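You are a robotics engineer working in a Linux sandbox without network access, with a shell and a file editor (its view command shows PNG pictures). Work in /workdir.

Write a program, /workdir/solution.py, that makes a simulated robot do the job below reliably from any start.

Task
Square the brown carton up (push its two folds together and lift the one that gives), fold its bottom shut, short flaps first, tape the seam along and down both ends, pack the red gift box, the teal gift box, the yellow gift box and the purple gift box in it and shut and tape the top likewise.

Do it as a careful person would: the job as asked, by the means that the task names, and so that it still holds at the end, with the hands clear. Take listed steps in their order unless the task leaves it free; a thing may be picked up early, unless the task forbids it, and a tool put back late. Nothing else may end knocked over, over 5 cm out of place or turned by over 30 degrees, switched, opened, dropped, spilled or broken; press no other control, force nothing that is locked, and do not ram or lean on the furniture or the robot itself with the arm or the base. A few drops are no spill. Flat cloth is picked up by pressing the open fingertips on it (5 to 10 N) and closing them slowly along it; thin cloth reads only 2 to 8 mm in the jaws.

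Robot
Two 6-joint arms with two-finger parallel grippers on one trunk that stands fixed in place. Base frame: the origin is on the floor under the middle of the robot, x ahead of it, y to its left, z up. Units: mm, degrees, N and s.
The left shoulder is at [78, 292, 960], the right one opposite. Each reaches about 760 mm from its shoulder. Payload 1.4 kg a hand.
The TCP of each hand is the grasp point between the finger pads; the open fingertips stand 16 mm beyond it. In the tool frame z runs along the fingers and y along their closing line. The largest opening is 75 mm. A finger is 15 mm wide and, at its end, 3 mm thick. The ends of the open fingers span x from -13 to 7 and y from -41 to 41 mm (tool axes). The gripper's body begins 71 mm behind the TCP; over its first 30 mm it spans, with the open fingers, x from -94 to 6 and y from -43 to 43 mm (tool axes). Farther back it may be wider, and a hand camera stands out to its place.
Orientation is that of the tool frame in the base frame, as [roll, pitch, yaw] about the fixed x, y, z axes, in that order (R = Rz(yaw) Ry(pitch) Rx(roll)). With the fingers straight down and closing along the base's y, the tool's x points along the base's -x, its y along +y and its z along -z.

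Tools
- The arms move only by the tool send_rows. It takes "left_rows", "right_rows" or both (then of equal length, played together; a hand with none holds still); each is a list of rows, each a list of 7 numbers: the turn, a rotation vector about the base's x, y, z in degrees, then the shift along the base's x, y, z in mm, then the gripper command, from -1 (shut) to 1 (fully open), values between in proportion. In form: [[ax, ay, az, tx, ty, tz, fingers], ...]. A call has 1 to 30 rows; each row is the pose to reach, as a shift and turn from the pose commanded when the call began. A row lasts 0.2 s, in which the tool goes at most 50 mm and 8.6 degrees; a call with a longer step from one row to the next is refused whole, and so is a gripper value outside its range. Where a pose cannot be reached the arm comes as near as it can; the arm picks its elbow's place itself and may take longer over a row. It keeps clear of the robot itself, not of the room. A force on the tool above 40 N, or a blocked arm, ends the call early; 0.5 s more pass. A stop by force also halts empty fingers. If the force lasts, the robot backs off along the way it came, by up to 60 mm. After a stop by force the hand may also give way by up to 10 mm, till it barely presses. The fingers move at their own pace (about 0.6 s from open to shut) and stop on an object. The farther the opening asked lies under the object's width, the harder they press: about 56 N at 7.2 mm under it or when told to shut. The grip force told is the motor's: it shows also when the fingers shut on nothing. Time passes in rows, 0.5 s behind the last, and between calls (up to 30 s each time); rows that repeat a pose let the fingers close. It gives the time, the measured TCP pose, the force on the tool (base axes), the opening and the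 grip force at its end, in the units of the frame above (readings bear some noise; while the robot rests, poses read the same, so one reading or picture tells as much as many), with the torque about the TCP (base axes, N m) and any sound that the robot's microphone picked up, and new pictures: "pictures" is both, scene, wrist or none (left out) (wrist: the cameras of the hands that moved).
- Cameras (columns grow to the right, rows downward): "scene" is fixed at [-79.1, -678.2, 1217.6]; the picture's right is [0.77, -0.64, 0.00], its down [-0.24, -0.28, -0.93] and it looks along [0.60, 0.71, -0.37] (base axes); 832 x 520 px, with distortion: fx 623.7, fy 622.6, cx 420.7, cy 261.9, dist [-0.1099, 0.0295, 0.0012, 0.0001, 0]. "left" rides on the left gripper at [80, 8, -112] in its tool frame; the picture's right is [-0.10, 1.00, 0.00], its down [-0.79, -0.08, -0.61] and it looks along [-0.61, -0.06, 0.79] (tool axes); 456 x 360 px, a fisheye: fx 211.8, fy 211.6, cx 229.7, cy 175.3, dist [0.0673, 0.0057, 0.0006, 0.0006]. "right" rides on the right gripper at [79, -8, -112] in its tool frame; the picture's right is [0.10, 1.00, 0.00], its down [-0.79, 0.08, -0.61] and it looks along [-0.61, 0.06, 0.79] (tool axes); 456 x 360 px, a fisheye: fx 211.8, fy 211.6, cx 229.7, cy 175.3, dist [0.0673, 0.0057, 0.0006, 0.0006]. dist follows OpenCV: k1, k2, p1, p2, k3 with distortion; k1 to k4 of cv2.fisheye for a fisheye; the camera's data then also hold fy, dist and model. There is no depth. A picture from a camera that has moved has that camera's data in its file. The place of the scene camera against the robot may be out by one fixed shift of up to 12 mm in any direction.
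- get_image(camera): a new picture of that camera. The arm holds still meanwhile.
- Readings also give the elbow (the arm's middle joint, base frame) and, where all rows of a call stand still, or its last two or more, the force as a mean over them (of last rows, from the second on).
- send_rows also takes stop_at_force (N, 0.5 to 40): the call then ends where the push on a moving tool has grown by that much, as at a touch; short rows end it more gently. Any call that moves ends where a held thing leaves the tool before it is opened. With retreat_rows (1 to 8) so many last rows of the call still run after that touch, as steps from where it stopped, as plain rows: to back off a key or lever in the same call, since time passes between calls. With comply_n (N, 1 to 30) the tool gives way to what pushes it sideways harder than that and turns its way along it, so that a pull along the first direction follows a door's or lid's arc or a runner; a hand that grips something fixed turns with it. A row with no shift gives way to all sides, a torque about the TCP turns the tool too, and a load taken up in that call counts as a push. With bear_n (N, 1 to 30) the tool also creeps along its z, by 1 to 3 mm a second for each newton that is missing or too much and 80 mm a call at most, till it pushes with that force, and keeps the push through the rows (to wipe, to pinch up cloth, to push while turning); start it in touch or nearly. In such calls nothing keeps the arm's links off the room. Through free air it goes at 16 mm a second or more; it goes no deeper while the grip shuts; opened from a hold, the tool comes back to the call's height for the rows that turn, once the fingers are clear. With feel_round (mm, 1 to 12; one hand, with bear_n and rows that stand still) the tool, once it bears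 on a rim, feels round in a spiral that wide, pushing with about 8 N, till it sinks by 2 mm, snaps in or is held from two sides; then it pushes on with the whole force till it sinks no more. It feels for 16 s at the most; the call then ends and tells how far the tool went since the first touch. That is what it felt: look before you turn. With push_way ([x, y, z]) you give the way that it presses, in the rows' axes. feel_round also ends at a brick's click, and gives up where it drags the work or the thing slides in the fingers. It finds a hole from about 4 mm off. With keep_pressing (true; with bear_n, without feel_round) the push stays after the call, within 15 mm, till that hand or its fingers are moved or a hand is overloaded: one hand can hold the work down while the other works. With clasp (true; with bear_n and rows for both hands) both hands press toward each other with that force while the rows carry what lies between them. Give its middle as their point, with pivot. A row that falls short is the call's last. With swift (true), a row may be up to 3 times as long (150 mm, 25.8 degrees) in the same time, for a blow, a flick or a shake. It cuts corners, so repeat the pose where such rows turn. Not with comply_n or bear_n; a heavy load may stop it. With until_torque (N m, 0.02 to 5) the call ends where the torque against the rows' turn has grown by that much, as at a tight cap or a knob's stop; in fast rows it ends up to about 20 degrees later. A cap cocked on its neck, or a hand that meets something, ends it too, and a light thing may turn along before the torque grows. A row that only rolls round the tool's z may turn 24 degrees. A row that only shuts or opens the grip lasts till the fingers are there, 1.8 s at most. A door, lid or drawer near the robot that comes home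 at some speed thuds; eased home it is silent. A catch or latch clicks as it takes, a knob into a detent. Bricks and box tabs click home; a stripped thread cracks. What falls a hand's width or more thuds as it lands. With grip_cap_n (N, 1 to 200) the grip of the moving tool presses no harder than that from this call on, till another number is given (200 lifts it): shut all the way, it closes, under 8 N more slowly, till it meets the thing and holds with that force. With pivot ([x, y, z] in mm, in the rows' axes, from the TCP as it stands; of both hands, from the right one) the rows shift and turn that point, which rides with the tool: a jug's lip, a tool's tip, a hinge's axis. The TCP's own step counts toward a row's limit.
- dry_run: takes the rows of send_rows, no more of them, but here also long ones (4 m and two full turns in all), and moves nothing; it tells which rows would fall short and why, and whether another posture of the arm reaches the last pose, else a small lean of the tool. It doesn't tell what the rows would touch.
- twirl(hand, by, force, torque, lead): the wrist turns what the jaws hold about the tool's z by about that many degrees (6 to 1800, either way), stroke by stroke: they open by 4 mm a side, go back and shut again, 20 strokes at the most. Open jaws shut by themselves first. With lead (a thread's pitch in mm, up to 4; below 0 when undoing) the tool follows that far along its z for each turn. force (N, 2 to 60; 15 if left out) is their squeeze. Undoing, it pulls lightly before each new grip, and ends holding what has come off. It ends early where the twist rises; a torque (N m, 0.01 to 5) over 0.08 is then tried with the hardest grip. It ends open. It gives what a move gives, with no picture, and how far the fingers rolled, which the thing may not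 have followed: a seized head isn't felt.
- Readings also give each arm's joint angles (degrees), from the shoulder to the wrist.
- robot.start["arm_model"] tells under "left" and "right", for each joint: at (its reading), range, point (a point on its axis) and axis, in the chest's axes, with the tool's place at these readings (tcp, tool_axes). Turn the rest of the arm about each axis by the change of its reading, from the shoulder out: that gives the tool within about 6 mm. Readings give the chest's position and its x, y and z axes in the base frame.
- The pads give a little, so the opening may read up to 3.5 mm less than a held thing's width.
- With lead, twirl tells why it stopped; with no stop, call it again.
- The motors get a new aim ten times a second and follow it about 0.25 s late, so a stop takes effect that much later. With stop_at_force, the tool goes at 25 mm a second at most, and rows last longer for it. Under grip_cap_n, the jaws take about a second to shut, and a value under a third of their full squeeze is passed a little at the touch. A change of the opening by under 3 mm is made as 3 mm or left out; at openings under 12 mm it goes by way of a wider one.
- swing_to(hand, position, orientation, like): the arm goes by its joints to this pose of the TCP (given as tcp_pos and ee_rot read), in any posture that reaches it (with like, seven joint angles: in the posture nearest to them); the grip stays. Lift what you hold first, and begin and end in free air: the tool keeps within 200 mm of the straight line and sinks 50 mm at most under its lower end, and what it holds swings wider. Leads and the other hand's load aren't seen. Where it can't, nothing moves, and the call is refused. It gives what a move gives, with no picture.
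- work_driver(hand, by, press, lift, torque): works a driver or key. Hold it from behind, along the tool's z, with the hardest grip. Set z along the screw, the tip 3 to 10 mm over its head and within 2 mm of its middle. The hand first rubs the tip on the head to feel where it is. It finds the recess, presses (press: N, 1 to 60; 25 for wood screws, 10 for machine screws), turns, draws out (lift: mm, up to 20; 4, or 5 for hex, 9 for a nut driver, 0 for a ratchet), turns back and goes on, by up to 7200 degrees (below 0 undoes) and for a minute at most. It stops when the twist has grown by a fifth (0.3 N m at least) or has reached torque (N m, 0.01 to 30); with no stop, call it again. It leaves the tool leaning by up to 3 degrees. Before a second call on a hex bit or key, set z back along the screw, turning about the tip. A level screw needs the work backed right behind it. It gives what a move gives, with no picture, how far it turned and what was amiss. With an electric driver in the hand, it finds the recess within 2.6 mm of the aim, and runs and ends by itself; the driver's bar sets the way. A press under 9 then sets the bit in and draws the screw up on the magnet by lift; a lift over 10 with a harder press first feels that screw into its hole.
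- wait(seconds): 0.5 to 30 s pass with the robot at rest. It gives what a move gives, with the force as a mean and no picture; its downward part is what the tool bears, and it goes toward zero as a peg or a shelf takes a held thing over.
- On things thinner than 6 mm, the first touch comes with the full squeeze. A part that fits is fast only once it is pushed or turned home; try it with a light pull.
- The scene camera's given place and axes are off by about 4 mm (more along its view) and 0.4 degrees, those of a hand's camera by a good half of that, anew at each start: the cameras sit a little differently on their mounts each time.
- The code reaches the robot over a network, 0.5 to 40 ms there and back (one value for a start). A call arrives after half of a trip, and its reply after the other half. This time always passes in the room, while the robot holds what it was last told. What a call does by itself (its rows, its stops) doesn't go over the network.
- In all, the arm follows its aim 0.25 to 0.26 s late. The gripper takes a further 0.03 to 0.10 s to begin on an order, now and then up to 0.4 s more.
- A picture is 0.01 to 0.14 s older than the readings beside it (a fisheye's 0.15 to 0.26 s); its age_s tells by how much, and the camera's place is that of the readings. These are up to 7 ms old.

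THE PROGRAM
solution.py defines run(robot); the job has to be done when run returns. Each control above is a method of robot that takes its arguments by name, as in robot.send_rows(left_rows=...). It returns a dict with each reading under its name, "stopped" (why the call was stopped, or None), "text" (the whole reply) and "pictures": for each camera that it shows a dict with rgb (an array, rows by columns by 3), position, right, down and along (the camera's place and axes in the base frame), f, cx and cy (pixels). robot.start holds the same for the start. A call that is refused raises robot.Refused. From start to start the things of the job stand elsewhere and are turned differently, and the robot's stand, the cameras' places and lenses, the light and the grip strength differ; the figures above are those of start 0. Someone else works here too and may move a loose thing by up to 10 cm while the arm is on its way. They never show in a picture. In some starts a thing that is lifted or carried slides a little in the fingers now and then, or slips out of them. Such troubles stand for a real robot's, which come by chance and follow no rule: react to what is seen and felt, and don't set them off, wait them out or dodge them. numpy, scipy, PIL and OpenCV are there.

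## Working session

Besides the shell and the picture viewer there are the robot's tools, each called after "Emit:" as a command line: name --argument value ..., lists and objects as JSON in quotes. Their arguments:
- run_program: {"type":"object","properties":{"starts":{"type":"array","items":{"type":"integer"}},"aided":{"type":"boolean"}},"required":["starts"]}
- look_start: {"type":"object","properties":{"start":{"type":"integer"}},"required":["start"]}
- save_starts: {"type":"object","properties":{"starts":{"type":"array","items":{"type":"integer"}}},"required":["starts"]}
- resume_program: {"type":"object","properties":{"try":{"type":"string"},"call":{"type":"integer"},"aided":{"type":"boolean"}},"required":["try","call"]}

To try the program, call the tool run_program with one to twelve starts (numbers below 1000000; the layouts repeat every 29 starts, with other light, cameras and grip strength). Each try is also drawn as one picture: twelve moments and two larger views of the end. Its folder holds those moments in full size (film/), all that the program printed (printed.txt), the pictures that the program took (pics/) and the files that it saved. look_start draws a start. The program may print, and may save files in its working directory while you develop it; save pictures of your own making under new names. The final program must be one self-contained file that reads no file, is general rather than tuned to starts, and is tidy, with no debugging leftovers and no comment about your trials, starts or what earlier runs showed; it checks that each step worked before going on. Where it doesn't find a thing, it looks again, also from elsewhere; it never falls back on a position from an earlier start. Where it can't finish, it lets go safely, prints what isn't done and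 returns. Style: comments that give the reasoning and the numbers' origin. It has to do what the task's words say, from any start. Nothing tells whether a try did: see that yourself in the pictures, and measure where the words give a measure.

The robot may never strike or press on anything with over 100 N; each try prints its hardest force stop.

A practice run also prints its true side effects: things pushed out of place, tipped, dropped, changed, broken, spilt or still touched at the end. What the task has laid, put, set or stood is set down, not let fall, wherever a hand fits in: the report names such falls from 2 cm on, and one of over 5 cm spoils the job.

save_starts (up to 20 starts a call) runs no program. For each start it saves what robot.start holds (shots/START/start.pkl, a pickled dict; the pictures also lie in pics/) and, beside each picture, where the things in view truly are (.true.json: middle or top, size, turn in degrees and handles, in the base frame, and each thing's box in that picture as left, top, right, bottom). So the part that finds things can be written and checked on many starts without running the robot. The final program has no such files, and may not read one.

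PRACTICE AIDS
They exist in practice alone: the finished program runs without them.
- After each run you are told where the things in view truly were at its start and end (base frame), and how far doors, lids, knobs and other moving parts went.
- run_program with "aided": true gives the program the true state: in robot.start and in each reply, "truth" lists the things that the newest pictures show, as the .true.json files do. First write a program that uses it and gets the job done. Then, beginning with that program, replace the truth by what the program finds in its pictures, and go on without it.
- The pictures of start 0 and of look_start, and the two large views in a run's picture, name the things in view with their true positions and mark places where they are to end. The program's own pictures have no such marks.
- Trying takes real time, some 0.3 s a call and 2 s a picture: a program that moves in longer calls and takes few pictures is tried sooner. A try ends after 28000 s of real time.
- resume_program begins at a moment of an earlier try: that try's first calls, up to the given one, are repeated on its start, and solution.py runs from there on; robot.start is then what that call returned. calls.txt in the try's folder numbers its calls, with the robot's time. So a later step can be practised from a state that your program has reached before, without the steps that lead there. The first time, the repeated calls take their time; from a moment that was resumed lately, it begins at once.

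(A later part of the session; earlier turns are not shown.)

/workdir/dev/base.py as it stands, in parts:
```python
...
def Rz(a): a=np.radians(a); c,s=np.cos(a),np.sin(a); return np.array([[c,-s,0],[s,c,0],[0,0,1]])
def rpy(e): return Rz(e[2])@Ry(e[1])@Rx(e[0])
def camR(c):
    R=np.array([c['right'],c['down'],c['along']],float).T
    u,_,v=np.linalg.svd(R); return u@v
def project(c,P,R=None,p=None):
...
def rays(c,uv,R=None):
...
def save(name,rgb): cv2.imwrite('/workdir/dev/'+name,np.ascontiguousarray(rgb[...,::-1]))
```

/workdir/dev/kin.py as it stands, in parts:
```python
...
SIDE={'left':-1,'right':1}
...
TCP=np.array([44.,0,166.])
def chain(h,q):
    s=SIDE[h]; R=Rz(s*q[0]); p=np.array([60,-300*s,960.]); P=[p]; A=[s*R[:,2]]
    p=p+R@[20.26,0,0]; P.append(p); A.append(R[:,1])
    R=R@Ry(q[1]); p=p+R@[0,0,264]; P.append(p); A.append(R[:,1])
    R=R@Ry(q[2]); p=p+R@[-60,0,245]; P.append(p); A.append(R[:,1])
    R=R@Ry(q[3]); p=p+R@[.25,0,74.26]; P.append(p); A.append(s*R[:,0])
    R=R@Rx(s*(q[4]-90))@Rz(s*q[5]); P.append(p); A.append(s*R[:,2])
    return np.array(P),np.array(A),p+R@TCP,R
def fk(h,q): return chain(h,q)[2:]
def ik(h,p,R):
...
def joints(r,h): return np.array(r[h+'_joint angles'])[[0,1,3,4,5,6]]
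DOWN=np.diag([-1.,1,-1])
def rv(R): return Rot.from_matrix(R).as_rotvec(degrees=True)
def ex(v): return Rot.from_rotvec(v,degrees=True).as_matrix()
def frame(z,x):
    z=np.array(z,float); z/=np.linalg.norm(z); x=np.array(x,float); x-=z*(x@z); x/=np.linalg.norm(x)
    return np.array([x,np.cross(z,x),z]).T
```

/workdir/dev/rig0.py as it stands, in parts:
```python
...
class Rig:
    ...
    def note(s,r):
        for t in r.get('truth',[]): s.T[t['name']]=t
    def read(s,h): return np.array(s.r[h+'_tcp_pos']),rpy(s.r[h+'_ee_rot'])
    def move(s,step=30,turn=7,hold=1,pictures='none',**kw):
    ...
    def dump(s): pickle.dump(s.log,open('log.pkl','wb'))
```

```bash
cd /workdir/dev; cat > calfit.py <<'E'
from kin import *
from scipy.optimize import least_squares
from scipy.ndimage import map_coordinates, gaussian_filter
np.set_printoptions(precision=2,suppress=True,linewidth=200)
# outline of the flat blank in the 'inside' frame (u,v,z), counter-clockwise
def zt(u): return 752.7 if u>40 else 747.3+(u+110)*5.3/150
OUT=[((-107,-82.2,743.5),(40,-82.2,743.5)),((46,-82.2,752.7),(257,-82.2,752.7)),((257,-82,750),(257,-7,750)),((260,-5,750),(260,95,750)),((257,97,750),(257,171,750)),
     ((257,171.8,752.7),(43,171.8,752.7)),((37,167.6,752.5),(-107,167.6,747.5)),((-107,167,746),(-107,93,746)),((-110,90,745),(-110,0,745)),((-107,-5,746),(-107,-80,746))]
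def samples(edges,step=8):
    P=[];D=[]
    for a,b in edges:
        a=np.array(a,float);b=np.array(b,float);L=np.linalg.norm(b-a);n=int(L/step)
        for f in (np.arange(n)+.5)/n: P.append(a+(b-a)*f);D.append((b-a)/L)
    return np.array(P),np.array(D)
def feat(rgb):
    f=cv2.GaussianBlur(rgb.astype(np.float32),(0,0),.7)
    return f[...,0]-f[...,2], f.sum(2)/3
def fit(c,P,D,R,p,verbose=False):
    F,V=feat(c['rgb']); Wn=np.cross(D,[0,0,1.])
    # coarse rotation search
    G=cv2.GaussianBlur(np.clip(F/(V+15),0,.6),(0,0),2); ok=cv2.GaussianBlur((V>55).astype(np.float32),(0,0),2)
    best=(-1e9,None)
    sm=lambda I,uv: map_coordinates(I,[uv[:,1],uv[:,0]],order=1,mode='constant')
    for a in np.arange(-8,8.1,1):
      for b in np.arange(-8,8.1,1):
        for g in (-4,-2,0,2,4):
            R2=R@ex([a,b,g]); ui=project(c,P-Wn*6,R2,p); uo=project(c,P+Wn*6,R2,p)
            sc=((sm(G,ui)-sm(G,uo))*sm(ok,uo)*sm(ok,ui)).sum()
            if sc>best[0]: best=(sc,R2)
    R=best[1]
    for w in (8,5,3,3):
        uv=project(c,P,R,p); t=project(c,P+D,R,p)-uv; t/=np.linalg.norm(t,axis=1)[:,None]; n=np.c_[t[:,1],-t[:,0]]
        n*=np.sign(((project(c,P+Wn,R,p)-uv)*n).sum(1))[:,None]
        k=np.arange(-w-3,w+3.1,.25); Q=uv[:,None]+n[:,None]*k[None,:,None]
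        f=map_coordinates(F,[Q[...,1],Q[...,0]],order=1); v=map_coordinates(V,[Q[...,1],Q[...,0]],order=1)
        gr=f[:,8:-16]-f[:,16:-8]; j=gr.argmax(1); i=np.arange(len(j))
        good=(gr[i,j]>15)&(j>0)&(j<gr.shape[1]-1)&(v[i,j]>60)&(v[i,j+24]>50)
        m=uv+n*k[j+12][:,None]
        res=lambda x:((project(c,P[good],R@ex(x[:3]),p+x[3:]*5)-m[good])*n[good]).sum(1)
        r=least_squares(lambda x:np.r_[res(x),x[3:]*.02],np.zeros(6),loss='cauchy',f_scale=.5)
        e=res(r.x); R=R@ex(r.x[:3]); p=p+r.x[3:]*5
    return R,p,(P[good],m[good],n[good],e)
if __name__=='__main__':
    import sys
    log=pickle.load(open(sys.argv[1]+'/log.pkl','rb'))
    t=[t for t in log[0]['truth'] if t['name']=='brown carton inside'][0]
    T={t['name']:np.array(t.get('pivot',t.get('centre',t.get('top')))) for r in log for t in r.get('truth',[])}
    d=T['brown carton back bottom flap']-T['brown carton front bottom flap']+T['brown carton back wall']-T['brown carton left wall']+T['brown carton right bottom flap']-T['brown carton left bottom flap']
    yaw=np.degrees(np.arctan2(d[1],d[0])); print(yaw)
    P,D=samples(OUT); P=P@Rz(yaw).T+[*t['top'][:2],0]; D=D@Rz(yaw).T
    out=[];ims=[]
    for r in log[1:]:
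        for h,c in r['pictures'].items():
            R,p,obs=fit(c,P,D,camR(c),np.array(c['position']))
            Rt,pt=rpy(r[h+'_ee_rot']),np.array(r[h+'_tcp_pos']); dR=R@camR(c).T
            print(h,joints(r,h),'rot',rv(dR),'cam',p-c['position'],'tcp',p+dR@(pt-c['position'])-pt,len(obs[3]),np.median(abs(obs[3])).round(2))
            out.append((h,joints(r,h),{k:v for k,v in c.items() if k!='rgb'},obs,Rt,pt))
            im=c['rgb'].copy()
            for u in project(c,P,R,p): cv2.circle(im,tuple(np.round(u).astype(int)),1,(0,255,0),-1)
            ims.append(im)
    pickle.dump(out,open(sys.argv[1]+'/obs.pkl','wb'))
    save('z.png',np.vstack([np.hstack(ims[k:k+4]) for k in (0,8,20)]))
E
time python3 calfit.py ../runs/005_start4
```

```text
-92.42633583160236
right [-12.4  20.6 126.4   2.6  64.4  83.3] rot [-5.55 -0.62  0.85] cam [ 54.91  -6.57 -30.85] tcp [ 56.7  -15.58 -25.8 ] 62 0.15
right [-17.4  16.8 110.4  41.1  43.5 -77.1] rot [-2.05 -5.97  3.22] cam [ 5.62 -9.54  6.14] tcp [ 0.23 -7.26  6.93] 107 0.24
right [ -4.6  29.2 100.2  24.2  57.2 -15.8] rot [-2.2  -6.19  3.5 ] cam [-2.62 -1.65 -3.99] tcp [-3.97  3.63  4.51] 106 0.25
right [  1.    6.1 119.4  20.3  86.8  34.9] rot [-2.12 -4.6   4.58] cam [-8.66 -9.99 -8.82] tcp [-2.61 -1.8   2.19] 103 0.24
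right [  6.3  38.9  62.2  66.5  82.2 -10.8] rot [-0.56 -4.91  4.34] cam [-6.37 -1.9  -8.07] tcp [-3.02  4.49 -0.41] 106 0.25
right [-9.1 36.7 82.8 47.5 65.8 28.2] rot [-1.75 -6.05  4.38] cam [-12.53  -3.73 -10.86] tcp [-3.48  1.5  -0.04] 98 0.2
right [ 18.3  10.5 105.9  37.7 107.2  45.6] rot [-0.29 -3.12  4.7 ] cam [-9.45 -7.16 -5.21] tcp [-3.09  2.37  1.5 ] 108 0.24
right [-1.7 49.4 62.5 69.6 82.5 95.8] rot [ 0.14 -4.21  4.73] cam [-17.44   5.45   0.72] tcp [-3.25  5.91  0.71] 73 0.23
right [-18.9  40.9  76.9  55.8  51.9  35.2] rot [-2.18 -7.3   3.55] cam [-18.65  -1.92 -13.2 ] tcp [-6.88  0.27 -1.45] 101 0.24
right [  3.1  23.2 107.   22.   69.4 -10.4] rot [-1.79 -5.43  3.73] cam [-0.26 -2.24 -4.53] tcp [-0.44  3.47  3.7 ] 102 0.24
right [-5.2 38.9 75.  56.3 73.1 31.2] rot [-1.14 -5.71  4.37] cam [-13.65  -3.23 -10.8 ] tcp [-3.39  2.11 -1.16] 102 0.24
right [  8.3  17.7 116.5   9.2  95.3  20.9] rot [-1.93 -3.2   4.03] cam [ 1.27 -6.68 -2.58] tcp [3.97 1.3  5.03] 95 0.23
right [16.  39.3 66.3 58.1 92.7 -1.4] rot [ 0.16 -3.78  4.75] cam [-3.05 -6.16 -7.51] tcp [-0.89  2.68 -0.54] 99 0.25
right [ -6.3  11.7 126.3   4.1  60.2 -30.7] rot [-3.21 -5.52  2.9 ] cam [ 0.39 -0.63  3.26] tcp [-2.57  3.77  8.36] 98 0.23
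right [-14.3  41.7  87.1  39.9  44.9  -6.4] rot [-2.26 -7.23  3.38] cam [ -5.4   -2.44 -10.77] tcp [-3.8   2.31  0.44] 93 0.26
right [ 14.9  30.6  73.9  61.1 104.3  45.5] rot [ 0.2  -3.45  4.6 ] cam [-12.11  -6.3   -7.82] tcp [-3.76  2.34 -1.69] 109 0.25
left [47.6 38.5 72.  32.2 91.8 11.9] rot [-0.43 -1.36  0.98] cam [-6.4  -3.74 -7.65] tcp [-3.96 -2.36 -4.67] 112 0.25
left [ 35.2  58.1  58.7  31.9  51.6 -95.3] rot [ 0.62  0.51 -0.25] cam [ 1.86 -2.19  0.23] tcp [ 1.01 -1.43 -0.35] 96 0.41
left [49.2 49.2 59.7 34.2 99.1 51.6] rot [-0.71 -0.82  0.59] cam [ 2.56 -0.3  -6.63] tcp [ 3.55  0.41 -4.46] 100 0.22
left [44.4 39.7 69.7 33.3 95.2 43.9] rot [-0.73 -0.94  0.46] cam [ 0.56 -2.04 -6.14] tcp [ 1.62 -1.64 -3.62] 101 0.23
left [37.  48.4 61.6 29.4 74.6 24.9] rot [ 0.04 -1.57  1.05] cam [-12.21  -4.99  -4.81] tcp [-9.67 -3.06 -2.03] 108 0.25
left [ 56.6  51.8  67.9  16.1 105.8 -20.3] rot [-0.88 -0.61  0.3 ] cam [-3.41  7.26 -6.08] tcp [-2.47  7.13 -3.59] 80 0.04
left [37.1 48.3 61.8 35.  82.1 58.6] rot [-0.23 -1.65  1.11] cam [-5.82 -4.91 -6.04] tcp [-3.3  -2.95 -2.62] 90 0.2
left [36.7 38.5 79.1 22.4 72.7 14.1] rot [-0.34 -1.04  1.1 ] cam [-6.87 -3.41 -4.46] tcp [-4.44 -1.83 -2.19] 117 0.25
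left [41.5 54.5 62.9 23.  86.1 74.6] rot [-0.37 -1.67  1.  ] cam [-4.23  0.24 -7.79] tcp [-1.93  1.83 -4.28] 86 0.21
left [ 46.7  50.6  59.8  33.8  78.3 -58.3] rot [-0.17 -0.31  0.75] cam [-3.82  6.66 -1.74] tcp [-1.87  6.36 -1.42] 102 0.21
left [ 62.8  47.9  60.8  35.9 115.2 -33.2] rot [-0.87 -0.59  0.32] cam [-4.58  4.24 -6.86] tcp [-3.33  3.6  -4.62] 70 0.19
left [46.3 56.3 47.4 40.8 95.6 28.8] rot [-0.34 -1.48  0.58] cam [-6.16 -4.14 -7.75] tcp [-4.41 -3.24 -4.42] 112 0.25
left [ 51.2  51.6  53.4  41.4 107.8  48. ] rot [-0.7  -1.39  0.37] cam [-2.48 -0.46 -9.12] tcp [-1.33 -0.14 -5.72] 109 0.24
left [47.6 49.3 50.9 43.8 90.2 18.5] rot [-0.29 -1.54  0.87] cam [-8.48 -6.37 -7.96] tcp [-6.05 -5.05 -4.83] 109 0.25
left [ 48.6  39.5 102.7 -13.5 105.6  98.6] rot [-1.24 -2.69 -0.72] cam [ -2.69  12.94 -13.94] tcp [ 0.15 10.21 -8.57] 67 0.19
left [ 40.4  41.8  71.9  24.6  72.5 -39.8] rot [-0.45 -0.6   0.61] cam [-6.74  6.78 -2.86] tcp [-5.01  6.76 -1.59] 107 0.21
real	0m4.837s
user	0m4.772s
sys	0m0.203s
```

View /workdir/dev/z.png

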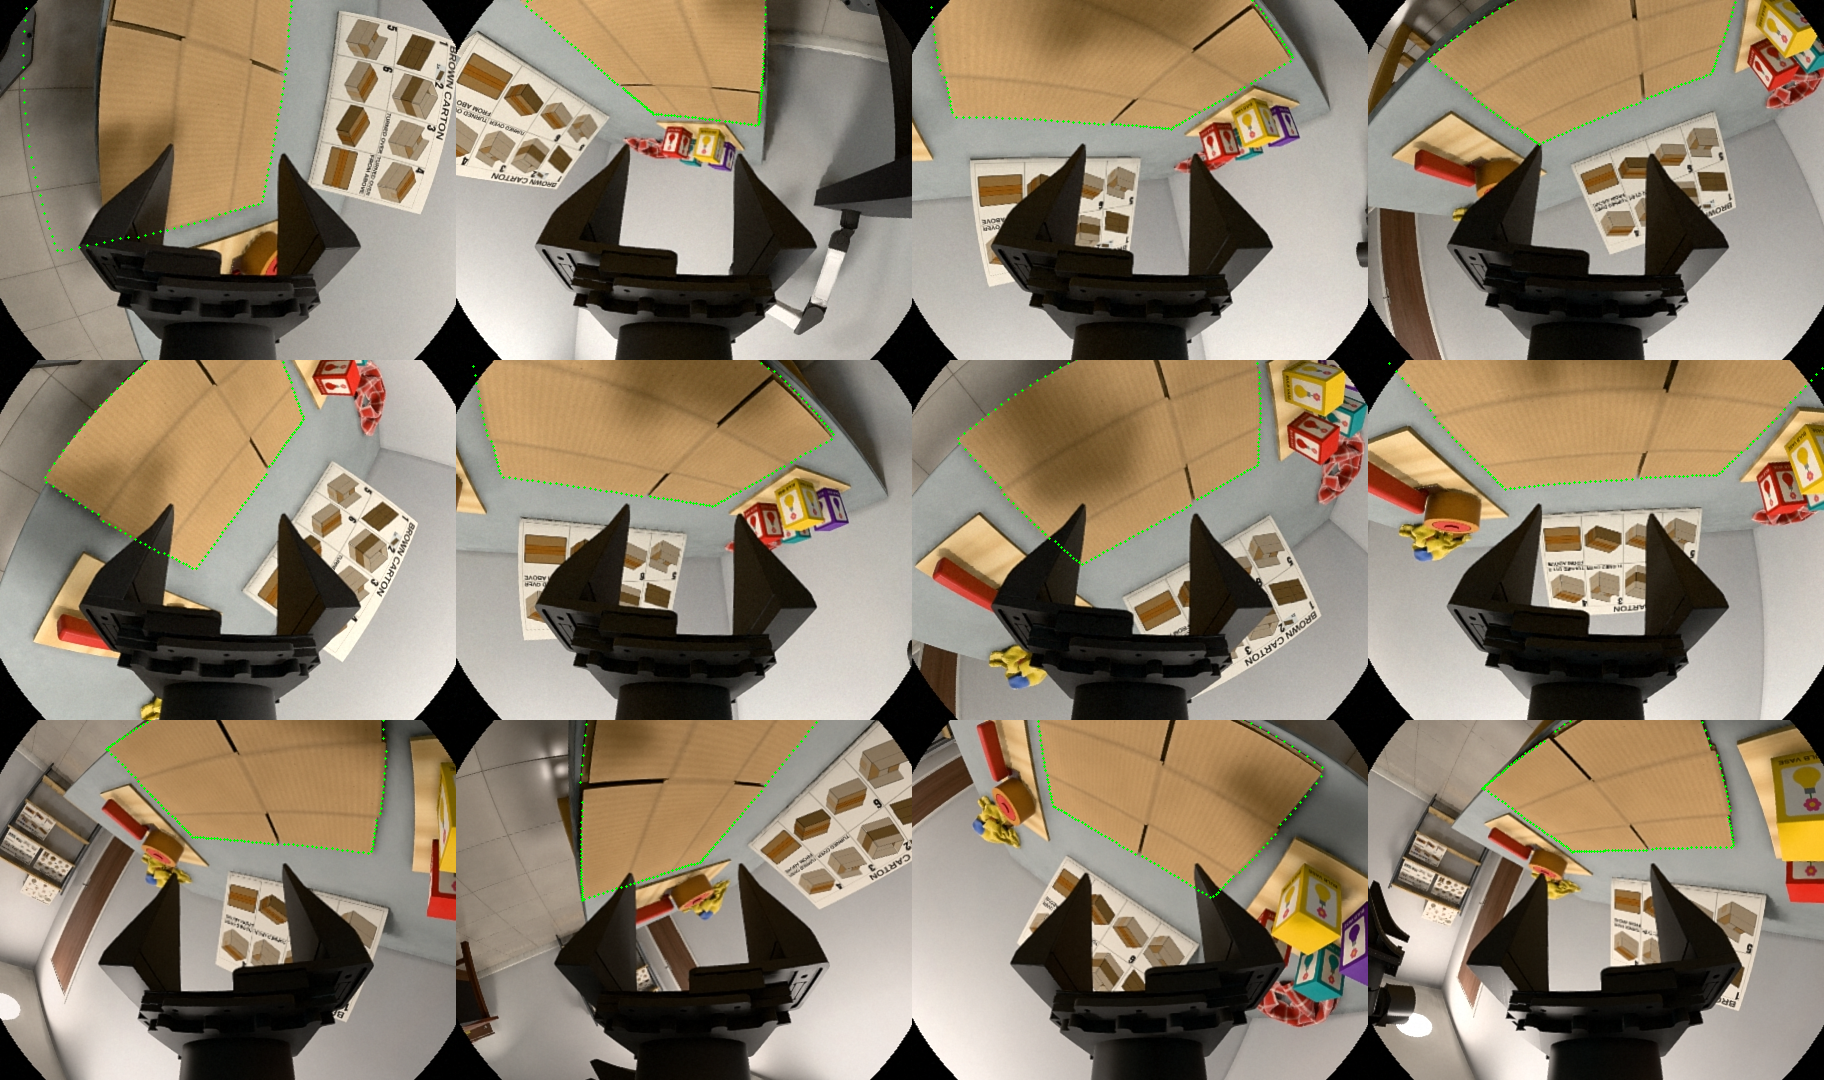

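```bash
cd /workdir/dev; cat > calfit2.py <<'E'
from kin import *
import sys
from scipy.optimize import least_squares
np.set_printoptions(precision=2,suppress=True,linewidth=200)
O=pickle.load(open(sys.argv[1]+'/obs.pkl','rb'))[1:]
def torque(h,q):
    P,A,p,R=chain(h,q)
    ms=[(1,(P[1]+P[2])/2,1.2),(2,(P[2]+P[3])/2,.9),(3,P[4],.45),(5,P[4]+R@[0,0,70],.9)]
    return np.array([sum(A[j]@np.cross(c-P[j],[0,0,-9.81*m])/1000 for k,c,m in ms if k>=j) for j in range(6)])
def res(x,use,pri=True):
    out=[]
    for h,q,c,(P,m,n,e),Rt,pt in O:
        y=x[4:].reshape(2,-1)[int(h=='left')]; tq=torque(h,q)
        dq=y[:6]+use[0]*y[12:18]*tq+use[1]*y[18:24]*np.tanh(tq/.1)
        p,R=fk(h,q+dq); p=p+use[2]*y[24:27]; 
        R0=ex(use[2]*y[27:30]*[1,1,0]); b=np.array([60,-300*SIDE[h],900]); p=b+R0@(p-b); R=R0@R
        pc=p+R@(Rt.T@(c['position']-pt)+y[6:9]); Rc=R@Rt.T@camR(c)@ex(y[9:12])
        C=P.mean(0)*0+[530,-200,750]; P2=(P-C)@Rz(x[2]).T*(1+x[3]/1000)+C+[x[0],x[1],0]
        out.append(((project(c,P2,Rc,pc)-m)*n).sum(1))
    if not pri: return out
    s=np.r_[1,1,.3,3,np.tile(np.r_[[4]*6,[2]*3,[.3]*3,[.5]*6,[.5]*6,[3]*3,[.5]*3],2)]
    return np.r_[np.concatenate(out),x/s*1.0]
for use in [(0,0,0),(1,0,0),(1,1,0),(1,1,1)]:
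    r=least_squares(res,np.zeros(64),args=(use,),loss='soft_l1',f_scale=.5,max_nfev=30)
    e=res(r.x,use,False); print(use,r.x[:4],np.median(abs(np.concatenate(e))),np.array([np.median(abs(k)) for k in e]).round(1))
    for y in r.x[4:].reshape(2,-1): print('  ',y[:6],y[6:12],y[12:18],y[18:24],y[24:])
E
time python3 calfit2.py ../runs/005_start4
```

```text
(0, 0, 0) [14.6   4.81  0.28 11.99] 0.5240138494923934 [0.5 0.8 0.4 0.5 0.5 0.6 1.4 0.5 0.5 0.4 0.4 0.3 0.5 0.3 0.4 0.4 0.7 0.4 1.  0.3 0.5 0.8 0.7 0.5 0.7 0.3 0.5 0.6 0.4 0.5 1. ]
   [ 0.49 -1.21  1.05 -3.92 -0.61 -4.55] [ 1.45  2.22  3.42 -0.05  0.01 -0.07] [-0.  0. -0. -0.  0.  0.] [ 0.  0.  0. -0. -0.  0.] [ 0.  0. -0.  0.  0.  0.]
   [-0.96  0.53 -0.54 -0.65  0.4  -0.16] [ 1.34 -0.74 -0.06 -0.22 -0.22 -0.07] [0. 0. 0. 0. 0. 0.] [0. 0. 0. 0. 0. 0.] [0. 0. 0. 0. 0. 0.]
(1, 0, 0) [17.83  1.65  0.06 18.06] 0.46861518075574526 [0.3 1.  0.5 0.4 0.5 0.4 0.8 0.5 0.5 0.4 0.5 0.3 0.3 0.4 0.4 0.4 0.7 0.5 0.6 0.3 0.4 0.4 0.8 0.4 0.4 0.2 0.5 0.9 0.4 0.3 0.8]
   [-0.08 -0.82  2.91 -3.85 -0.86 -4.73] [ 1.16  3.26  3.2   0.1  -0.11 -0.25] [-0.   -0.02 -0.5   0.3  -0.05  0.  ] [-0. -0. -0. -0. -0.  0.] [ 0. -0.  0. -0.  0. -0.]
   [-0.98 -0.5   0.5  -1.9   0.43 -0.35] [ 0.83 -0.6   2.62  0.01 -0.35 -0.11] [ 0.    0.08 -0.23  1.35 -0.01  0.  ] [0. 0. 0. 0. 0. 0.] [0. 0. 0. 0. 0. 0.]
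(1, 1, 0) [16.49  0.97  0.02 16.04] 0.42724821188887935 [0.3 0.7 0.4 0.3 0.4 0.3 0.4 0.5 0.3 0.3 0.5 0.3 0.3 0.4 0.3 0.4 0.9 0.5 0.5 0.3 0.6 0.6 0.8 0.4 0.4 0.2 0.5 0.9 0.4 0.3 0.7]
   [-0.02 -0.95  1.81 -3.68 -0.6  -4.59] [ 1.91  4.02  2.16  0.04 -0.11 -0.25] [-0.   -0.   -0.24  0.27 -1.07 -0.  ] [-0.   -0.01  0.02 -0.33  0.25 -0.  ] [-0. -0.  0.  0.  0. -0.]
   [-0.86 -1.12  1.01 -1.84  0.47 -0.26] [ 1.32 -0.74  4.69 -0.06 -0.35 -0.09] [-0.    0.1  -0.28  1.5  -0.84 -0.  ] [-0.   -0.02  0.01 -0.02  0.25  0.  ] [0. 0. 0. 0. 0. 0.]
(1, 1, 1) [ 0.36 -0.04 -0.05 11.81] 0.38773541246417087 [0.3 0.7 0.3 0.4 0.3 0.4 0.4 0.3 0.4 0.2 0.5 0.3 0.2 0.3 0.3 0.3 0.5 0.4 0.4 0.3 0.6 0.5 0.6 0.4 0.4 0.3 0.4 1.1 0.3 0.2 0.7]
   [-0.11  1.08  0.89 -4.   -0.64 -4.55] [ 1.65  3.64  5.03  0.06 -0.07 -0.16] [-0.   -0.07 -0.17  0.36 -0.51 -0.  ] [-0.    0.01  0.01 -0.32  0.22  0.  ] [-19.27  -0.02   5.05  -0.16  -0.64   0.  ]
   [ 0.12 -1.92  1.66 -1.29 -0.28  1.2 ] [ 0.27  0.17  0.73 -0.17 -0.07 -0.12] [ 0.    0.17 -0.13  0.98 -0.   -0.  ] [ 0.   -0.02  0.02 -0.02  0.19 -0.  ] [ -1.96   0.37 -10.42   0.16  -2.17   0.  ]
real	1m13.111s
user	1m21.411s
sys	0m0.104s
```

```bash
cd /workdir/dev; export OMP_NUM_THREADS=1 OPENBLAS_NUM_THREADS=1; cat > calfit2.py <<'E'
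from kin import *
import sys
from scipy.optimize import least_squares
np.set_printoptions(precision=2,suppress=True,linewidth=200)
O=pickle.load(open(sys.argv[1]+'/obs.pkl','rb'))[1:]
for hand in SIDE:
  V=[(q,c,P,m,n,Rt,pt,Rt.T@camR(c),Rt.T@(c['position']-pt)) for h,q,c,(P,m,n,e),Rt,pt in O if h==hand]
  def res(x,mode,pri=True):
    out=[]
    for q,c,P,m,n,Rt,pt,Rc,pc in V:
        p,R=fk(hand,q+x[:6]); p0=fk(hand,q)[0]
        if mode==1: p=p+x[12:15]
        if mode==2: p=p0+x[12:15]
        if mode==3: p=fk(hand,q+x[15:21])[0]
        if mode==4: p=p+R@x[12:15]
        if mode==5: p=p+Rz(SIDE[hand]*q[0])@x[12:15]
        out.append(((project(c,P,R@Rc@ex(x[9:12]),p+R@(pc+x[6:9]))-m)*n).sum(1)+x[21])
    if not pri: return out
    return np.r_[np.concatenate(out),x/np.r_[[4]*6,[1.5]*3,[.25]*3,[15]*3,[2]*6,.3]*2]
  for mode in range(6):
    r=least_squares(res,np.zeros(22),args=(mode,),loss='soft_l1',f_scale=.5,max_nfev=15)
    e=res(r.x,mode,False); y=r.x; print(hand,mode,round(r.cost),np.median(abs(np.concatenate(e))).round(2),y[:6],y[6:12],y[12:15],y[15:])
E
time python3 calfit2.py ../runs/005_start4
```

```text
left 0 386 0.65 [ 0.17  0.23  0.16 -0.54  0.47  0.49] [ 1.94 -1.67  1.16 -0.41 -0.02  0.01] [0. 0. 0.] [ 0.    0.    0.    0.    0.    0.   -0.63]
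left 1 326 0.6 [-1.03  0.89 -0.02 -1.1   0.32 -0.23] [-0.22 -0.05  2.79 -0.15 -0.38 -0.07] [-12.45  -7.89   4.46] [ 0.    0.    0.    0.    0.    0.   -0.91]
left 2 331 0.57 [-0.61 -0.19 -0.19 -0.19  0.63 -0.02] [ 0.02 -0.2   1.74 -0.18 -0.36 -0.06] [-2.97 -1.16 -2.11] [ 0.    0.    0.    0.    0.    0.   -0.26]
left 3 308 0.55 [ 0.04 -0.14 -0.14 -0.14  1.01  0.42] [-0.26 -0.55  2.16 -0.12 -0.2  -0.05] [-0. -0. -0.] [-0.19  0.35 -0.07 -0.04 -1.74  0.37 -0.77]
left 4 383 0.65 [ 0.16  0.22  0.14 -0.5   0.45  0.45] [ 0.02 -0.02  0.01 -0.45  0.01  0.  ] [ 2.22 -1.84  1.4 ] [ 0.    0.    0.    0.    0.    0.   -0.63]
left 5 346 0.63 [-0.3   1.12 -0.14 -1.36  0.46  0.22] [ 0.04 -0.72  1.65 -0.15 -0.16 -0.03] [-4.54 -6.11  4.8 ] [ 0.    0.    0.    0.    0.    0.   -0.69]
right 0 632 0.89 [ 0.63 -0.58  1.18 -3.04 -0.34 -4.63] [ 1.54 -0.98  1.49 -0.14  0.05  0.06] [0. 0. 0.] [ 0.    0.    0.    0.    0.    0.   -2.32]
right 1 247 0.44 [-0.2  -0.59  0.92 -4.08 -0.61 -4.89] [ 0.03  2.37  6.36  0.08  0.06 -0.  ] [-14.77   1.51   2.44] [ 0.   0.   0.   0.   0.   0.  -0.6]
right 2 331 0.53 [ 0.32 -1.69 -1.69 -1.69 -0.72 -4.3 ] [-3.86 -0.36  2.    0.54 -0.13 -0.03] [-7.66  1.03  3.96] [0.   0.   0.   0.   0.   0.   0.78]
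right 3 490 0.73 [ 0.71 -1.37 -1.38 -1.37 -0.52 -4.04] [ -0.54 -11.67  -2.49   0.22  -0.2   -0.03] [-0.  0.  0.] [ 0.66  0.57 -0.87  1.31  0.51 14.51 -0.32]
right 4 630 0.89 [ 0.63 -0.59  1.17 -3.03 -0.33 -4.58] [ 0.02 -0.01  0.02 -0.18  0.13  0.04] [ 1.74 -1.51  1.64] [-0.    0.    0.    0.    0.    0.   -2.31]
right 5 286 0.48 [ 0.28 -0.24 -0.57 -3.1  -0.89 -4.36] [-1.34  2.59 -0.55  0.1  -0.04 -0.24] [-16.33  -2.69  -8.  ] [ 0.    0.    0.    0.    0.    0.   -0.47]
real	0m6.888s
user	0m6.690s
sys	0m0.076s
```

```bash
cd /workdir/dev
cat > rig1.py <<'E'
import os
os.environ['OMP_NUM_THREADS']=os.environ['OPENBLAS_NUM_THREADS']='1'
from rig0 import *
import calfit
from scipy.optimize import least_squares
_out=None
def say(*a):
    global _out
    if _out is None: _out=open('say.txt','w')
    print(*a,file=_out,flush=True)
class Rig1(Rig):
    "true-frame rig, calibrated against the truth"
    def __init__(s,robot,tag):
        s.cal={h:np.zeros(15) for h in SIDE}; s.calfile=f'/workdir/dev/cal_{tag}.pkl'
        super().__init__(robot)
        if os.path.exists(s.calfile): s.cal=pickle.load(open(s.calfile,'rb'))
        s.aim={h:s.pose(h) for h in SIDE}
    def to_true(s,h,p,R):
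        x=s.cal[h]; p,R=fk(h,ik(h,p,R)[0]+x[:6]); return p+x[12:15],R
    def to_read(s,h,p,R):
        x=s.cal[h]; q,m=ik(h,np.array(p,float)-x[12:15],R); q=q-x[:6]
        if m<0: say('!! unreachable',h,np.array(p),q,round(m,1))
        return fk(h,q)
    def pose(s,h): return s.to_true(h,*s.read(h))
    def go(s,**kw):
        for h in SIDE:
            if h in kw:
                v=kw[h] if isinstance(kw[h],list) else [kw[h]]
                kw[h]=[(*s.to_read(h,w[0],w[1]),*w[2:]) for w in v]
        r=s.move(**kw)
        s.aim={h:s.to_true(h,*s.cmd[h]) for h in SIDE}
        say(len(s.log)-1,r['clock'],*[f"{h[0]} {s.pose(h)[0]} err{s.pose(h)[0]-s.aim[h][0]} F{r[h+'_ft_force']} o{r[h+'_opening']}" for h in SIDE if h in kw],r['stopped'] or '',[l for l in r['text'].split('\n') if 'sound' in l or 'heard' in l] or '')
        return r
    def look(s,*cams):
        for c in cams or ('scene','left','right'):
            r=s.robot.get_image(camera=c); s.note(r); s.log.append(r)
        s.state(r)
    def state(s,r):
        say('   ',[(t['name'].replace('brown carton','').replace(' flap',''),t.get('now',t.get('centre',t.get('top'))),*([t['yaw'],t.get('tilt')] if 'yaw' in t else [])) for t in r.get('truth',[]) if 'carton' in t['name'] or 'gun' in t['name']])
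    def carton0(s):
        T={n:np.array(t.get('pivot',t.get('centre',t.get('top')))) for n,t in s.T.items()}
        d=T['brown carton back bottom flap']-T['brown carton front bottom flap']+T['brown carton back wall']-T['brown carton left wall']
        R=Rz(np.degrees(np.arctan2(d[1],d[0]))); return T['brown carton inside']*[1,1,0],R
    def calibrate(s):
        o,Rc=s.carton0(); C=o+Rc@[75,45,750]
        P,D=calfit.samples(calfit.OUT); P=P@Rc.T+o; D=D@Rc.T
        rng=np.random.default_rng(1)
        for h,other in (('right','left'),('left','right')):
            sg=SIDE[h]; s.move(**{other:([300,380*sg,1000],DOWN)}); V=[]
            while len(V)<7:
                R=Rz(rng.uniform(-60,60))@Ry(rng.uniform(-35,15))@Rx(rng.uniform(-30,30))@DOWN@Rz(rng.uniform(-70,70))
                look=R@[-.4,0,.92]; cam=C-look*rng.uniform(270,380)
                p=cam-R@[79,0,-112]; q,m=ik(h,p,R)
                if m<4 or p[2]<850 or cam[2]<880 or p[0]>620 or q[2]>135: continue
                a=s.cmd[h]; w=rv(R@a[1].T)
                if min(ik(h,a[0]+(p-a[0])*f,ex(w*f)@a[1])[1] for f in np.linspace(.1,1,10))<1: continue
                r=s.move(**{h:(p,R)},pictures='wrist',hold=3); c=r['pictures'][h]; pt,Rt=s.read(h)
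                _,_,(Pp,m,n,e)=calfit.fit(c,P,D,camR(c),np.array(c['position']))
                V.append((joints(r,h),c,Pp,m,n,Rt.T@camR(c),Rt.T@(c['position']-pt)))
            def res(x):
                out=[]
                for q,c,Pp,m,n,Rc_,pc in V:
                    p,R=fk(h,q+x[:6]); p=p+x[12:15]
                    out.append(((project(c,Pp,R@Rc_@ex(x[9:12]),p+R@(pc+x[6:9]))-m)*n).sum(1))
                return np.r_[np.concatenate(out),x/np.r_[[4]*6,[1.5]*3,[.25]*3,[15]*3]*3]
            r=least_squares(res,np.zeros(15),loss='soft_l1',f_scale=.5); s.cal[h]=r.x; say(h,r.x,np.median(abs(r.fun)))
            s.move(**{h:([300,-300*sg,1000],DOWN)})
        pickle.dump(s.cal,open(s.calfile,'wb'))
E
cat > ../solution.py <<'E'
import sys; sys.path.insert(0,'/workdir/dev')
from rig1 import *
def run(robot):
    g=Rig1(robot,13); g.calibrate()
    # close-ups of the tape gun and of the left gripper
    t=g.T['red tape gun']; say(t); G=Rz(t['yaw']); c0=np.array(t['centre'])
    def view(target,look,dist,up):
        # camera looks at target 15 degrees above its picture centre
        for roll in up:
            R=frame(look,roll)@Ry(22); cam=np.array(target)-np.array(look)/np.linalg.norm(look)*dist; p=cam-R@[79,-8,-112]
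            if ik('right',p,R)[1]>1: g.go(right=(p,R),pictures='wrist',hold=3); return
        say('no view',target,look)
    ups=[(-1,0,-.3),(-1,1,-.3),(-1,-1,-.3)]
    view(c0+G@[-50,0,0],(0.05,0,-1),200,ups)
    view(c0+G@[110,-25,20],(0.1,0,-1),160,ups)
    view(c0+G@[110,-25,10],(0.2,-.7,-1),190,ups)
    view(c0+G@[110,-25,10],(0.2,.7,-1),190,ups)
    g.go(right=([400,-300,1000],DOWN))
    g.go(left=([380,80,900],DOWN,1))
    for Rl in (DOWN,Rz(-80)@DOWN):
        g.go(left=([380,80,900],Rl,1))
        R=frame((0.1,1,-.1),(0,0,-1))@Ry(10); g.go(right=([390,-50,1010],R),pictures='both',hold=3)
    g.dump()
E
```

```text
(no output)
```

Emit:
run_program --starts '[13]' --aided true

```text
start 13: the program ran to its end; ended at 72 s after 24 calls; force stops 0; side effects: none; picture: runs/006_start13/film.png
truly, at the start (base frame, mm): red gift box middle [582.0, 63.0, 786.0], turned 108.0 degrees; brown carton inside top [475.0, -165.0, 818.0], turned -90.0 degrees; teal gift box middle [557.0, 160.0, 786.0], turned 100.0 degrees; yellow gift box middle [485.0, 38.0, 786.0], turned 102.0 degrees; purple gift box middle [460.0, 135.0, 786.0], turned 110.0 degrees; brown carton left bottom flap middle [435.0, -130.0, 748.0], turned to 0.0 degrees (shut 90.0, open 0.0); brown carton front bottom flap middle [431.0, -165.0, 742.0], turned to 0.0 degrees (shut 90.0, open 0.0); brown carton back bottom flap middle [431.0, -315.0, 751.0], turned to 0.0 degrees (shut 90.0, open 0.0); gift board middle [521.0, 99.0, 744.0], turned 105.0 degrees; brown carton left wall middle [520.0, -130.0, 748.0], turned to 2.0 degrees (shut 90.0, open 0.0); brown carton right bottom flap middle [435.0, -350.0, 744.0], turned to -0.0 degrees (shut 90.0, open 0.0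); brown carton back wall middle [520.0, -315.0, 751.0], turned to 178.0 degrees (shut 90.0, open 0.0); brown carton right wall middle [520.0, -350.0, 744.0], turned to 2.0 degrees (shut 90.0, open 0.0); brown carton left top flap middle [605.0, -130.0, 748.0], turned to 0.0 degrees (shut 90.0, open 0.0); brown carton front top flap middle [609.0, -165.0, 742.0], turned to 0.0 degrees (shut 90.0, open 0.0); brown carton back top flap middle [609.0, -315.0, 751.0], turned to 0.0 degrees (shut 90.0, open 0.0)
truly, at the end (base frame, mm): brown carton middle [520.0, -165.0, 742.0], turned -90.0 degrees; red gift box middle [582.0, 63.0, 786.0], turned 108.0 degrees; brown carton inside top [475.0, -165.0, 818.0], turned -90.0 degrees; teal gift box middle [557.0, 160.0, 786.0], turned 100.0 degrees; yellow gift box middle [485.0, 38.0, 786.0], turned 102.0 degrees; purple gift box middle [460.0, 135.0, 786.0], turned 110.0 degrees; gift board middle [521.0, 99.0, 744.0], turned 105.0 degrees; brown carton left bottom flap middle [435.0, -130.0, 748.0], turned to 0.0 degrees (shut 90.0, open 0.0); brown carton left wall middle [520.0, -130.0, 748.0], turned to 2.0 degrees (shut 90.0, open 0.0); brown carton front bottom flap middle [431.0, -165.0, 742.0], turned to 0.0 degrees (shut 90.0, open 0.0); brown carton left top flap middle [605.0, -130.0, 748.0], turned to 0.0 degrees (shut 90.0, open 0.0); brown carton front top flap middle [609.0, -165.0, 742.0], turned to 0.0 degrees (shut 90.0, open 0.0); brown carton back bottom flap middle [431.0, -315.0, 751.0], turned to 0.0 degrees (shut 90.0, open 0.0); brown carton back wall middle [520.0, -315.0, 751.0], turned to 178.0 degrees (shut 90.0, open 0.0); brown carton right bottom flap middle [435.0, -350.0, 744.0], turned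 to -0.0 degrees (shut 90.0, open 0.0); brown carton right wall middle [520.0, -350.0, 744.0], turned to 2.0 degrees (shut 90.0, open 0.0)
truly, parts that move: brown carton left bottom flap turns from 90 (shut) to 0 (open) degrees: 0 at the start, 0 to 0 on the way, 0 at the end; brown carton front bottom flap turns from 90 (shut) to 0 (open) degrees: 0 at the start, 0 to 0 on the way, 0 at the end; brown carton back bottom flap turns from 90 (shut) to 0 (open) degrees: 0 at the start, 0 to 0 on the way, 0 at the end; brown carton left wall turns from 90 (shut) to 0 (open) degrees: 2 at the start, 2 to 2 on the way, 2 at the end; brown carton right bottom flap turns from 90 (shut) to 0 (open) degrees: -0 at the start, -0 to -0 on the way, -0 at the end; brown carton back wall turns from 90 (shut) to 0 (open) degrees: 178 at the start, 178 to 178 on the way, 178 at the end; brown carton right wall turns from 90 (shut) to 0 (open) degrees: 2 at the start, 2 to 2 on the way, 2 at the end; brown carton left top flap turns from 90 (shut) to 0 (open) degrees: 0 at the start, 0 to 0 on the way, 0 at the end
```

```bash
cd /workdir; cat > dev/mont.py <<'E'
import sys,glob,cv2,numpy as np,os
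# usage: mont.py RUN cam(s)|film [from] [to] [cols] [width]
run=sorted(glob.glob('/workdir/runs/*'))[-1] if sys.argv[1]=='L' else glob.glob(f'/workdir/runs/{int(sys.argv[1]):03d}_*')[0]
cams=sys.argv[2].split(','); a=int(sys.argv[3]) if len(sys.argv)>3 else 0; b=int(sys.argv[4]) if len(sys.argv)>4 else 9999
cols=int(sys.argv[5]) if len(sys.argv)>5 else 4; W=int(sys.argv[6]) if len(sys.argv)>6 else 456
fs=sorted(glob.glob(run+'/film/*.png')) if cams==['film'] else [f for f in sorted(glob.glob(run+'/pics/*.png')) if os.path.basename(f)[:-4].split('_')[1] in cams]
fs=[f for f in fs if a<=int(os.path.basename(f).split('_')[0])<=b]
H=int(W*(.79 if 'scene' not in cams and cams!=['film'] else .66)); ims=[]
for f in fs:
    im=cv2.imread(f); k=min(W/im.shape[1],H/im.shape[0]); im=cv2.resize(im,None,fx=k,fy=k,interpolation=cv2.INTER_AREA if k<1 else cv2.INTER_CUBIC)[:H,:W]
    if os.environ.get('GAMMA'): im=(255*(im/255.)**float(os.environ['GAMMA'])).astype(np.uint8)
    o=np.zeros((H,W,3),np.uint8); o[:im.shape[0],:im.shape[1]]=im; cv2.putText(o,os.path.basename(f)[:-4],(3,15),0,.5,(0,255,0),1); ims.append(o)
while len(ims)%cols: ims.append(np.zeros_like(ims[0]))
cv2.imwrite('/workdir/dev/z.png',np.vstack([np.hstack(ims[k:k+cols]) for k in range(0,len(ims),cols)])); print(run,len(fs))
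E
cat runs/006_start13/say.txt; GAMMA=0.7 python3 dev/mont.py L right 17 99 3 620
```

```text
right [-0.88 -0.84  0.92  2.78 -2.31 -5.28 -2.45  2.37  5.04 -0.06 -0.03 -0.14 12.02 -0.33 -4.1 ] 0.2866883207827052
left [ -2.23   1.02  -1.02  -2.75  -2.91   1.46  -0.07  -0.3    0.18  -0.11   0.     0.01 -29.31   1.18   1.28] 0.3485092539474952
{'name': 'red tape gun', 'centre': [554.0, -525.0, 777.0], 'size': [307.0, 125.0, 58.0], 'yaw': 0.0, 'tilt': 0, 'foot_top_z': [748.0, 806.0], 'handles': [[460.0, -542.0, 777.0]]}
no view [ 504. -525.  777.] (0.05, 0, -1)
no view [ 664. -550.  797.] (0.1, 0, -1)
no view [ 664. -550.  787.] (0.2, -0.7, -1)
no view [ 664. -550.  787.] (0.2, 0.7, -1)
19 59.7 r [ 400.4  -299.46 1000.27] err[0.4  0.54 0.27] F[2.8, -0.2, 2.0] o75.0  
20 62.3 l [379.47  81.11 900.06] err[-0.53  1.11  0.06] F[-2.7, 1.3, -0.5] o75.0  
21 63.2 l [379.57  81.02 900.06] err[-0.43  1.02  0.06] F[-3.4, 1.6, -0.3] o75.0  
22 67.5 r [ 390.94  -51.38 1012.79] err[ 0.94 -1.38  2.79] F[0.1, -0.7, 0.5] o75.0  
23 70.8 l [380.03  80.65 898.66] err[ 0.03  0.65 -1.34] F[4.4, -3.4, 1.4] o75.0  
24 72.2 r [ 390.74  -51.28 1012.62] err[ 0.74 -1.28  2.62] F[-0.1, -0.7, 1.4] o75.0  
/workdir/runs/006_start13 2
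```

View /workdir/dev/z.png

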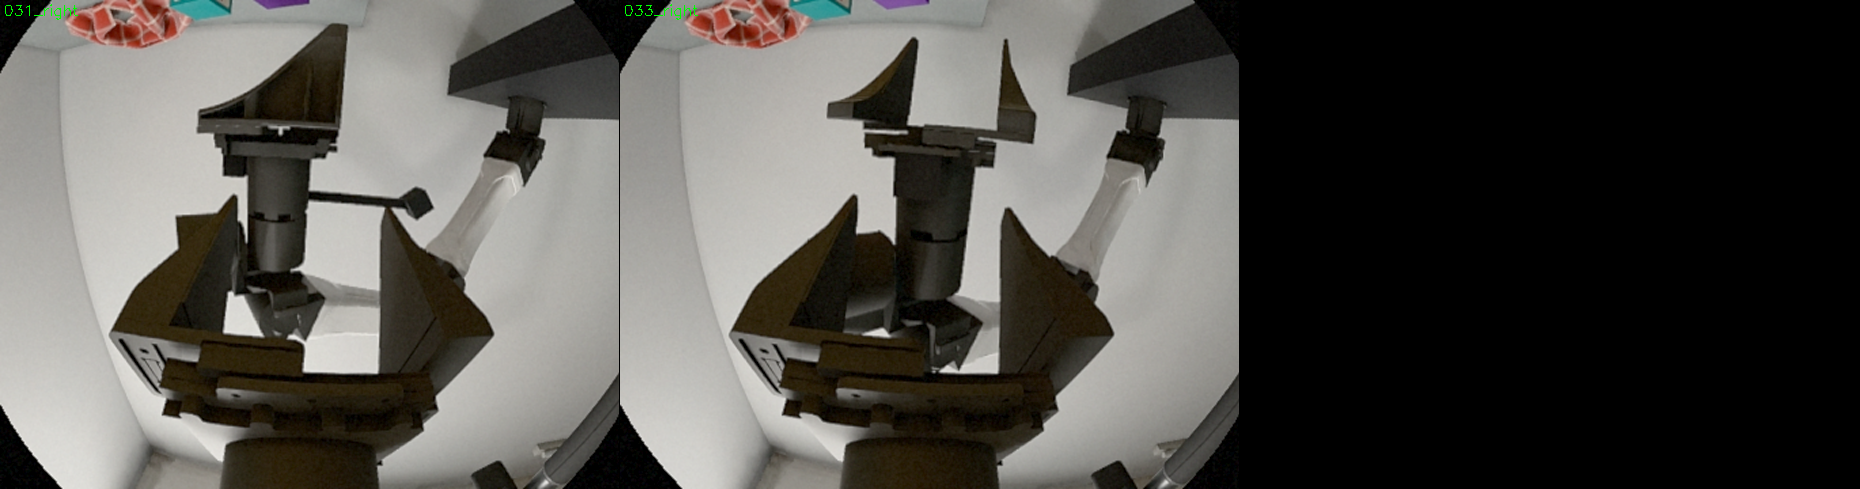

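```bash
cd /workdir; cat >> dev/rig1.py <<'E'
TIP=np.array([0,0,16.])
def tip(p,R,*g): return (np.array(p,float)-R@TIP,R,*g)
def view(g,h,target,look,dist,pix=(230,110),zmin=830,pictures='wrist'):
    look=np.array(look,float); look/=np.linalg.norm(look); cam=np.array(target)-look*dist; best=(-1e9,)
    c=g.log[0]['pictures'][h]; r0=g.log[0]; Rt=rpy(r0[h+'_ee_rot']); pc=Rt.T@(c['position']-np.array(r0[h+'_tcp_pos']))
    for px in (pix,(150,130),(310,130),(230,60),(230,160)):
        v=Rt.T@rays(c,np.array(px,float))
        for a in range(0,360,10):
            R=ex(look*a)@frame(look,(-1,0.01,-.5))@frame(v,(1,0,0)).T; p=cam-R@pc; m=ik(h,p,R)[1]
            sc=min(m,12)-abs((a+180)%360-180)/20-(0 if px==pix else 4)
            if p[2]>zmin and m>5 and sc>best[0]: best=(sc,p,R)
    if len(best)==1: say('no view',target,look); return
    return g.go(**{h:best[1:]},pictures=pictures,hold=3)
E
cat > solution.py <<'E'
import sys; sys.path.insert(0,'/workdir/dev')
from rig1 import *
def run(robot):
    g=Rig1(robot,13); o,Rc=g.carton0(); o=o+Rc@[0,44.7,0]; W=lambda u,v,z:o+Rc@[u,v,z]
    G=Rz(0); c0=np.array([554,-525,777.])
    g.go(right=([420,-450,960],Ry(-20)@DOWN))
    view(g,'right',c0+G@[-50,0,0],(0.15,0,-1),230)
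    view(g,'right',c0+G@[110,-25,20],(0.3,-.1,-1),180)
    view(g,'right',c0+G@[110,-25,10],(0.4,-.8,-1),200)
    view(g,'right',c0+G@[110,-25,10],(0.3,-.4,-1),180)
    view(g,'right',c0+G@[110,-25,10],(0.6,.5,-1),220)
    RL=frame((.45,-.3,-1),(-1,0,0)); RR=frame((.15,.35,-1),(-1,0,0))
    g.go(left=tip(W(-122,0,900),RL,-1),right=tip(W(272,0,900),RR,-1))
    g.go(left=tip(W(-122,0,760),RL,-1),right=tip(W(272,0,760),RR,-1),step=20)
    for z in (745,740,735,730,720,735):
        g.go(left=tip(W(-122,0,z),RL,-1),right=tip(W(272,0,z),RR,-1),step=5,hold=2)
    g.look()
    for u in (262,255,248):
        g.go(left=tip(W(-112,0,737),RL,-1),right=tip(W(u,0,738),RR,-1),step=3,hold=2)
    g.look()
    for a in (5,10,20,30,45,60,75,90,100,110):
        s_,c_=np.sin(np.radians(a)),np.cos(np.radians(a))
        g.go(right=tip(W(110+135*c_+5*s_,0,740+135*s_-5*c_),RR,-1),step=8)
        if a in(10,30,60,90,110): g.look('scene','right')
    g.go(right=tip(W(170,0,900),RR,-1),step=8); g.look()
    g.dump()
E
```

```text
(no output)
```

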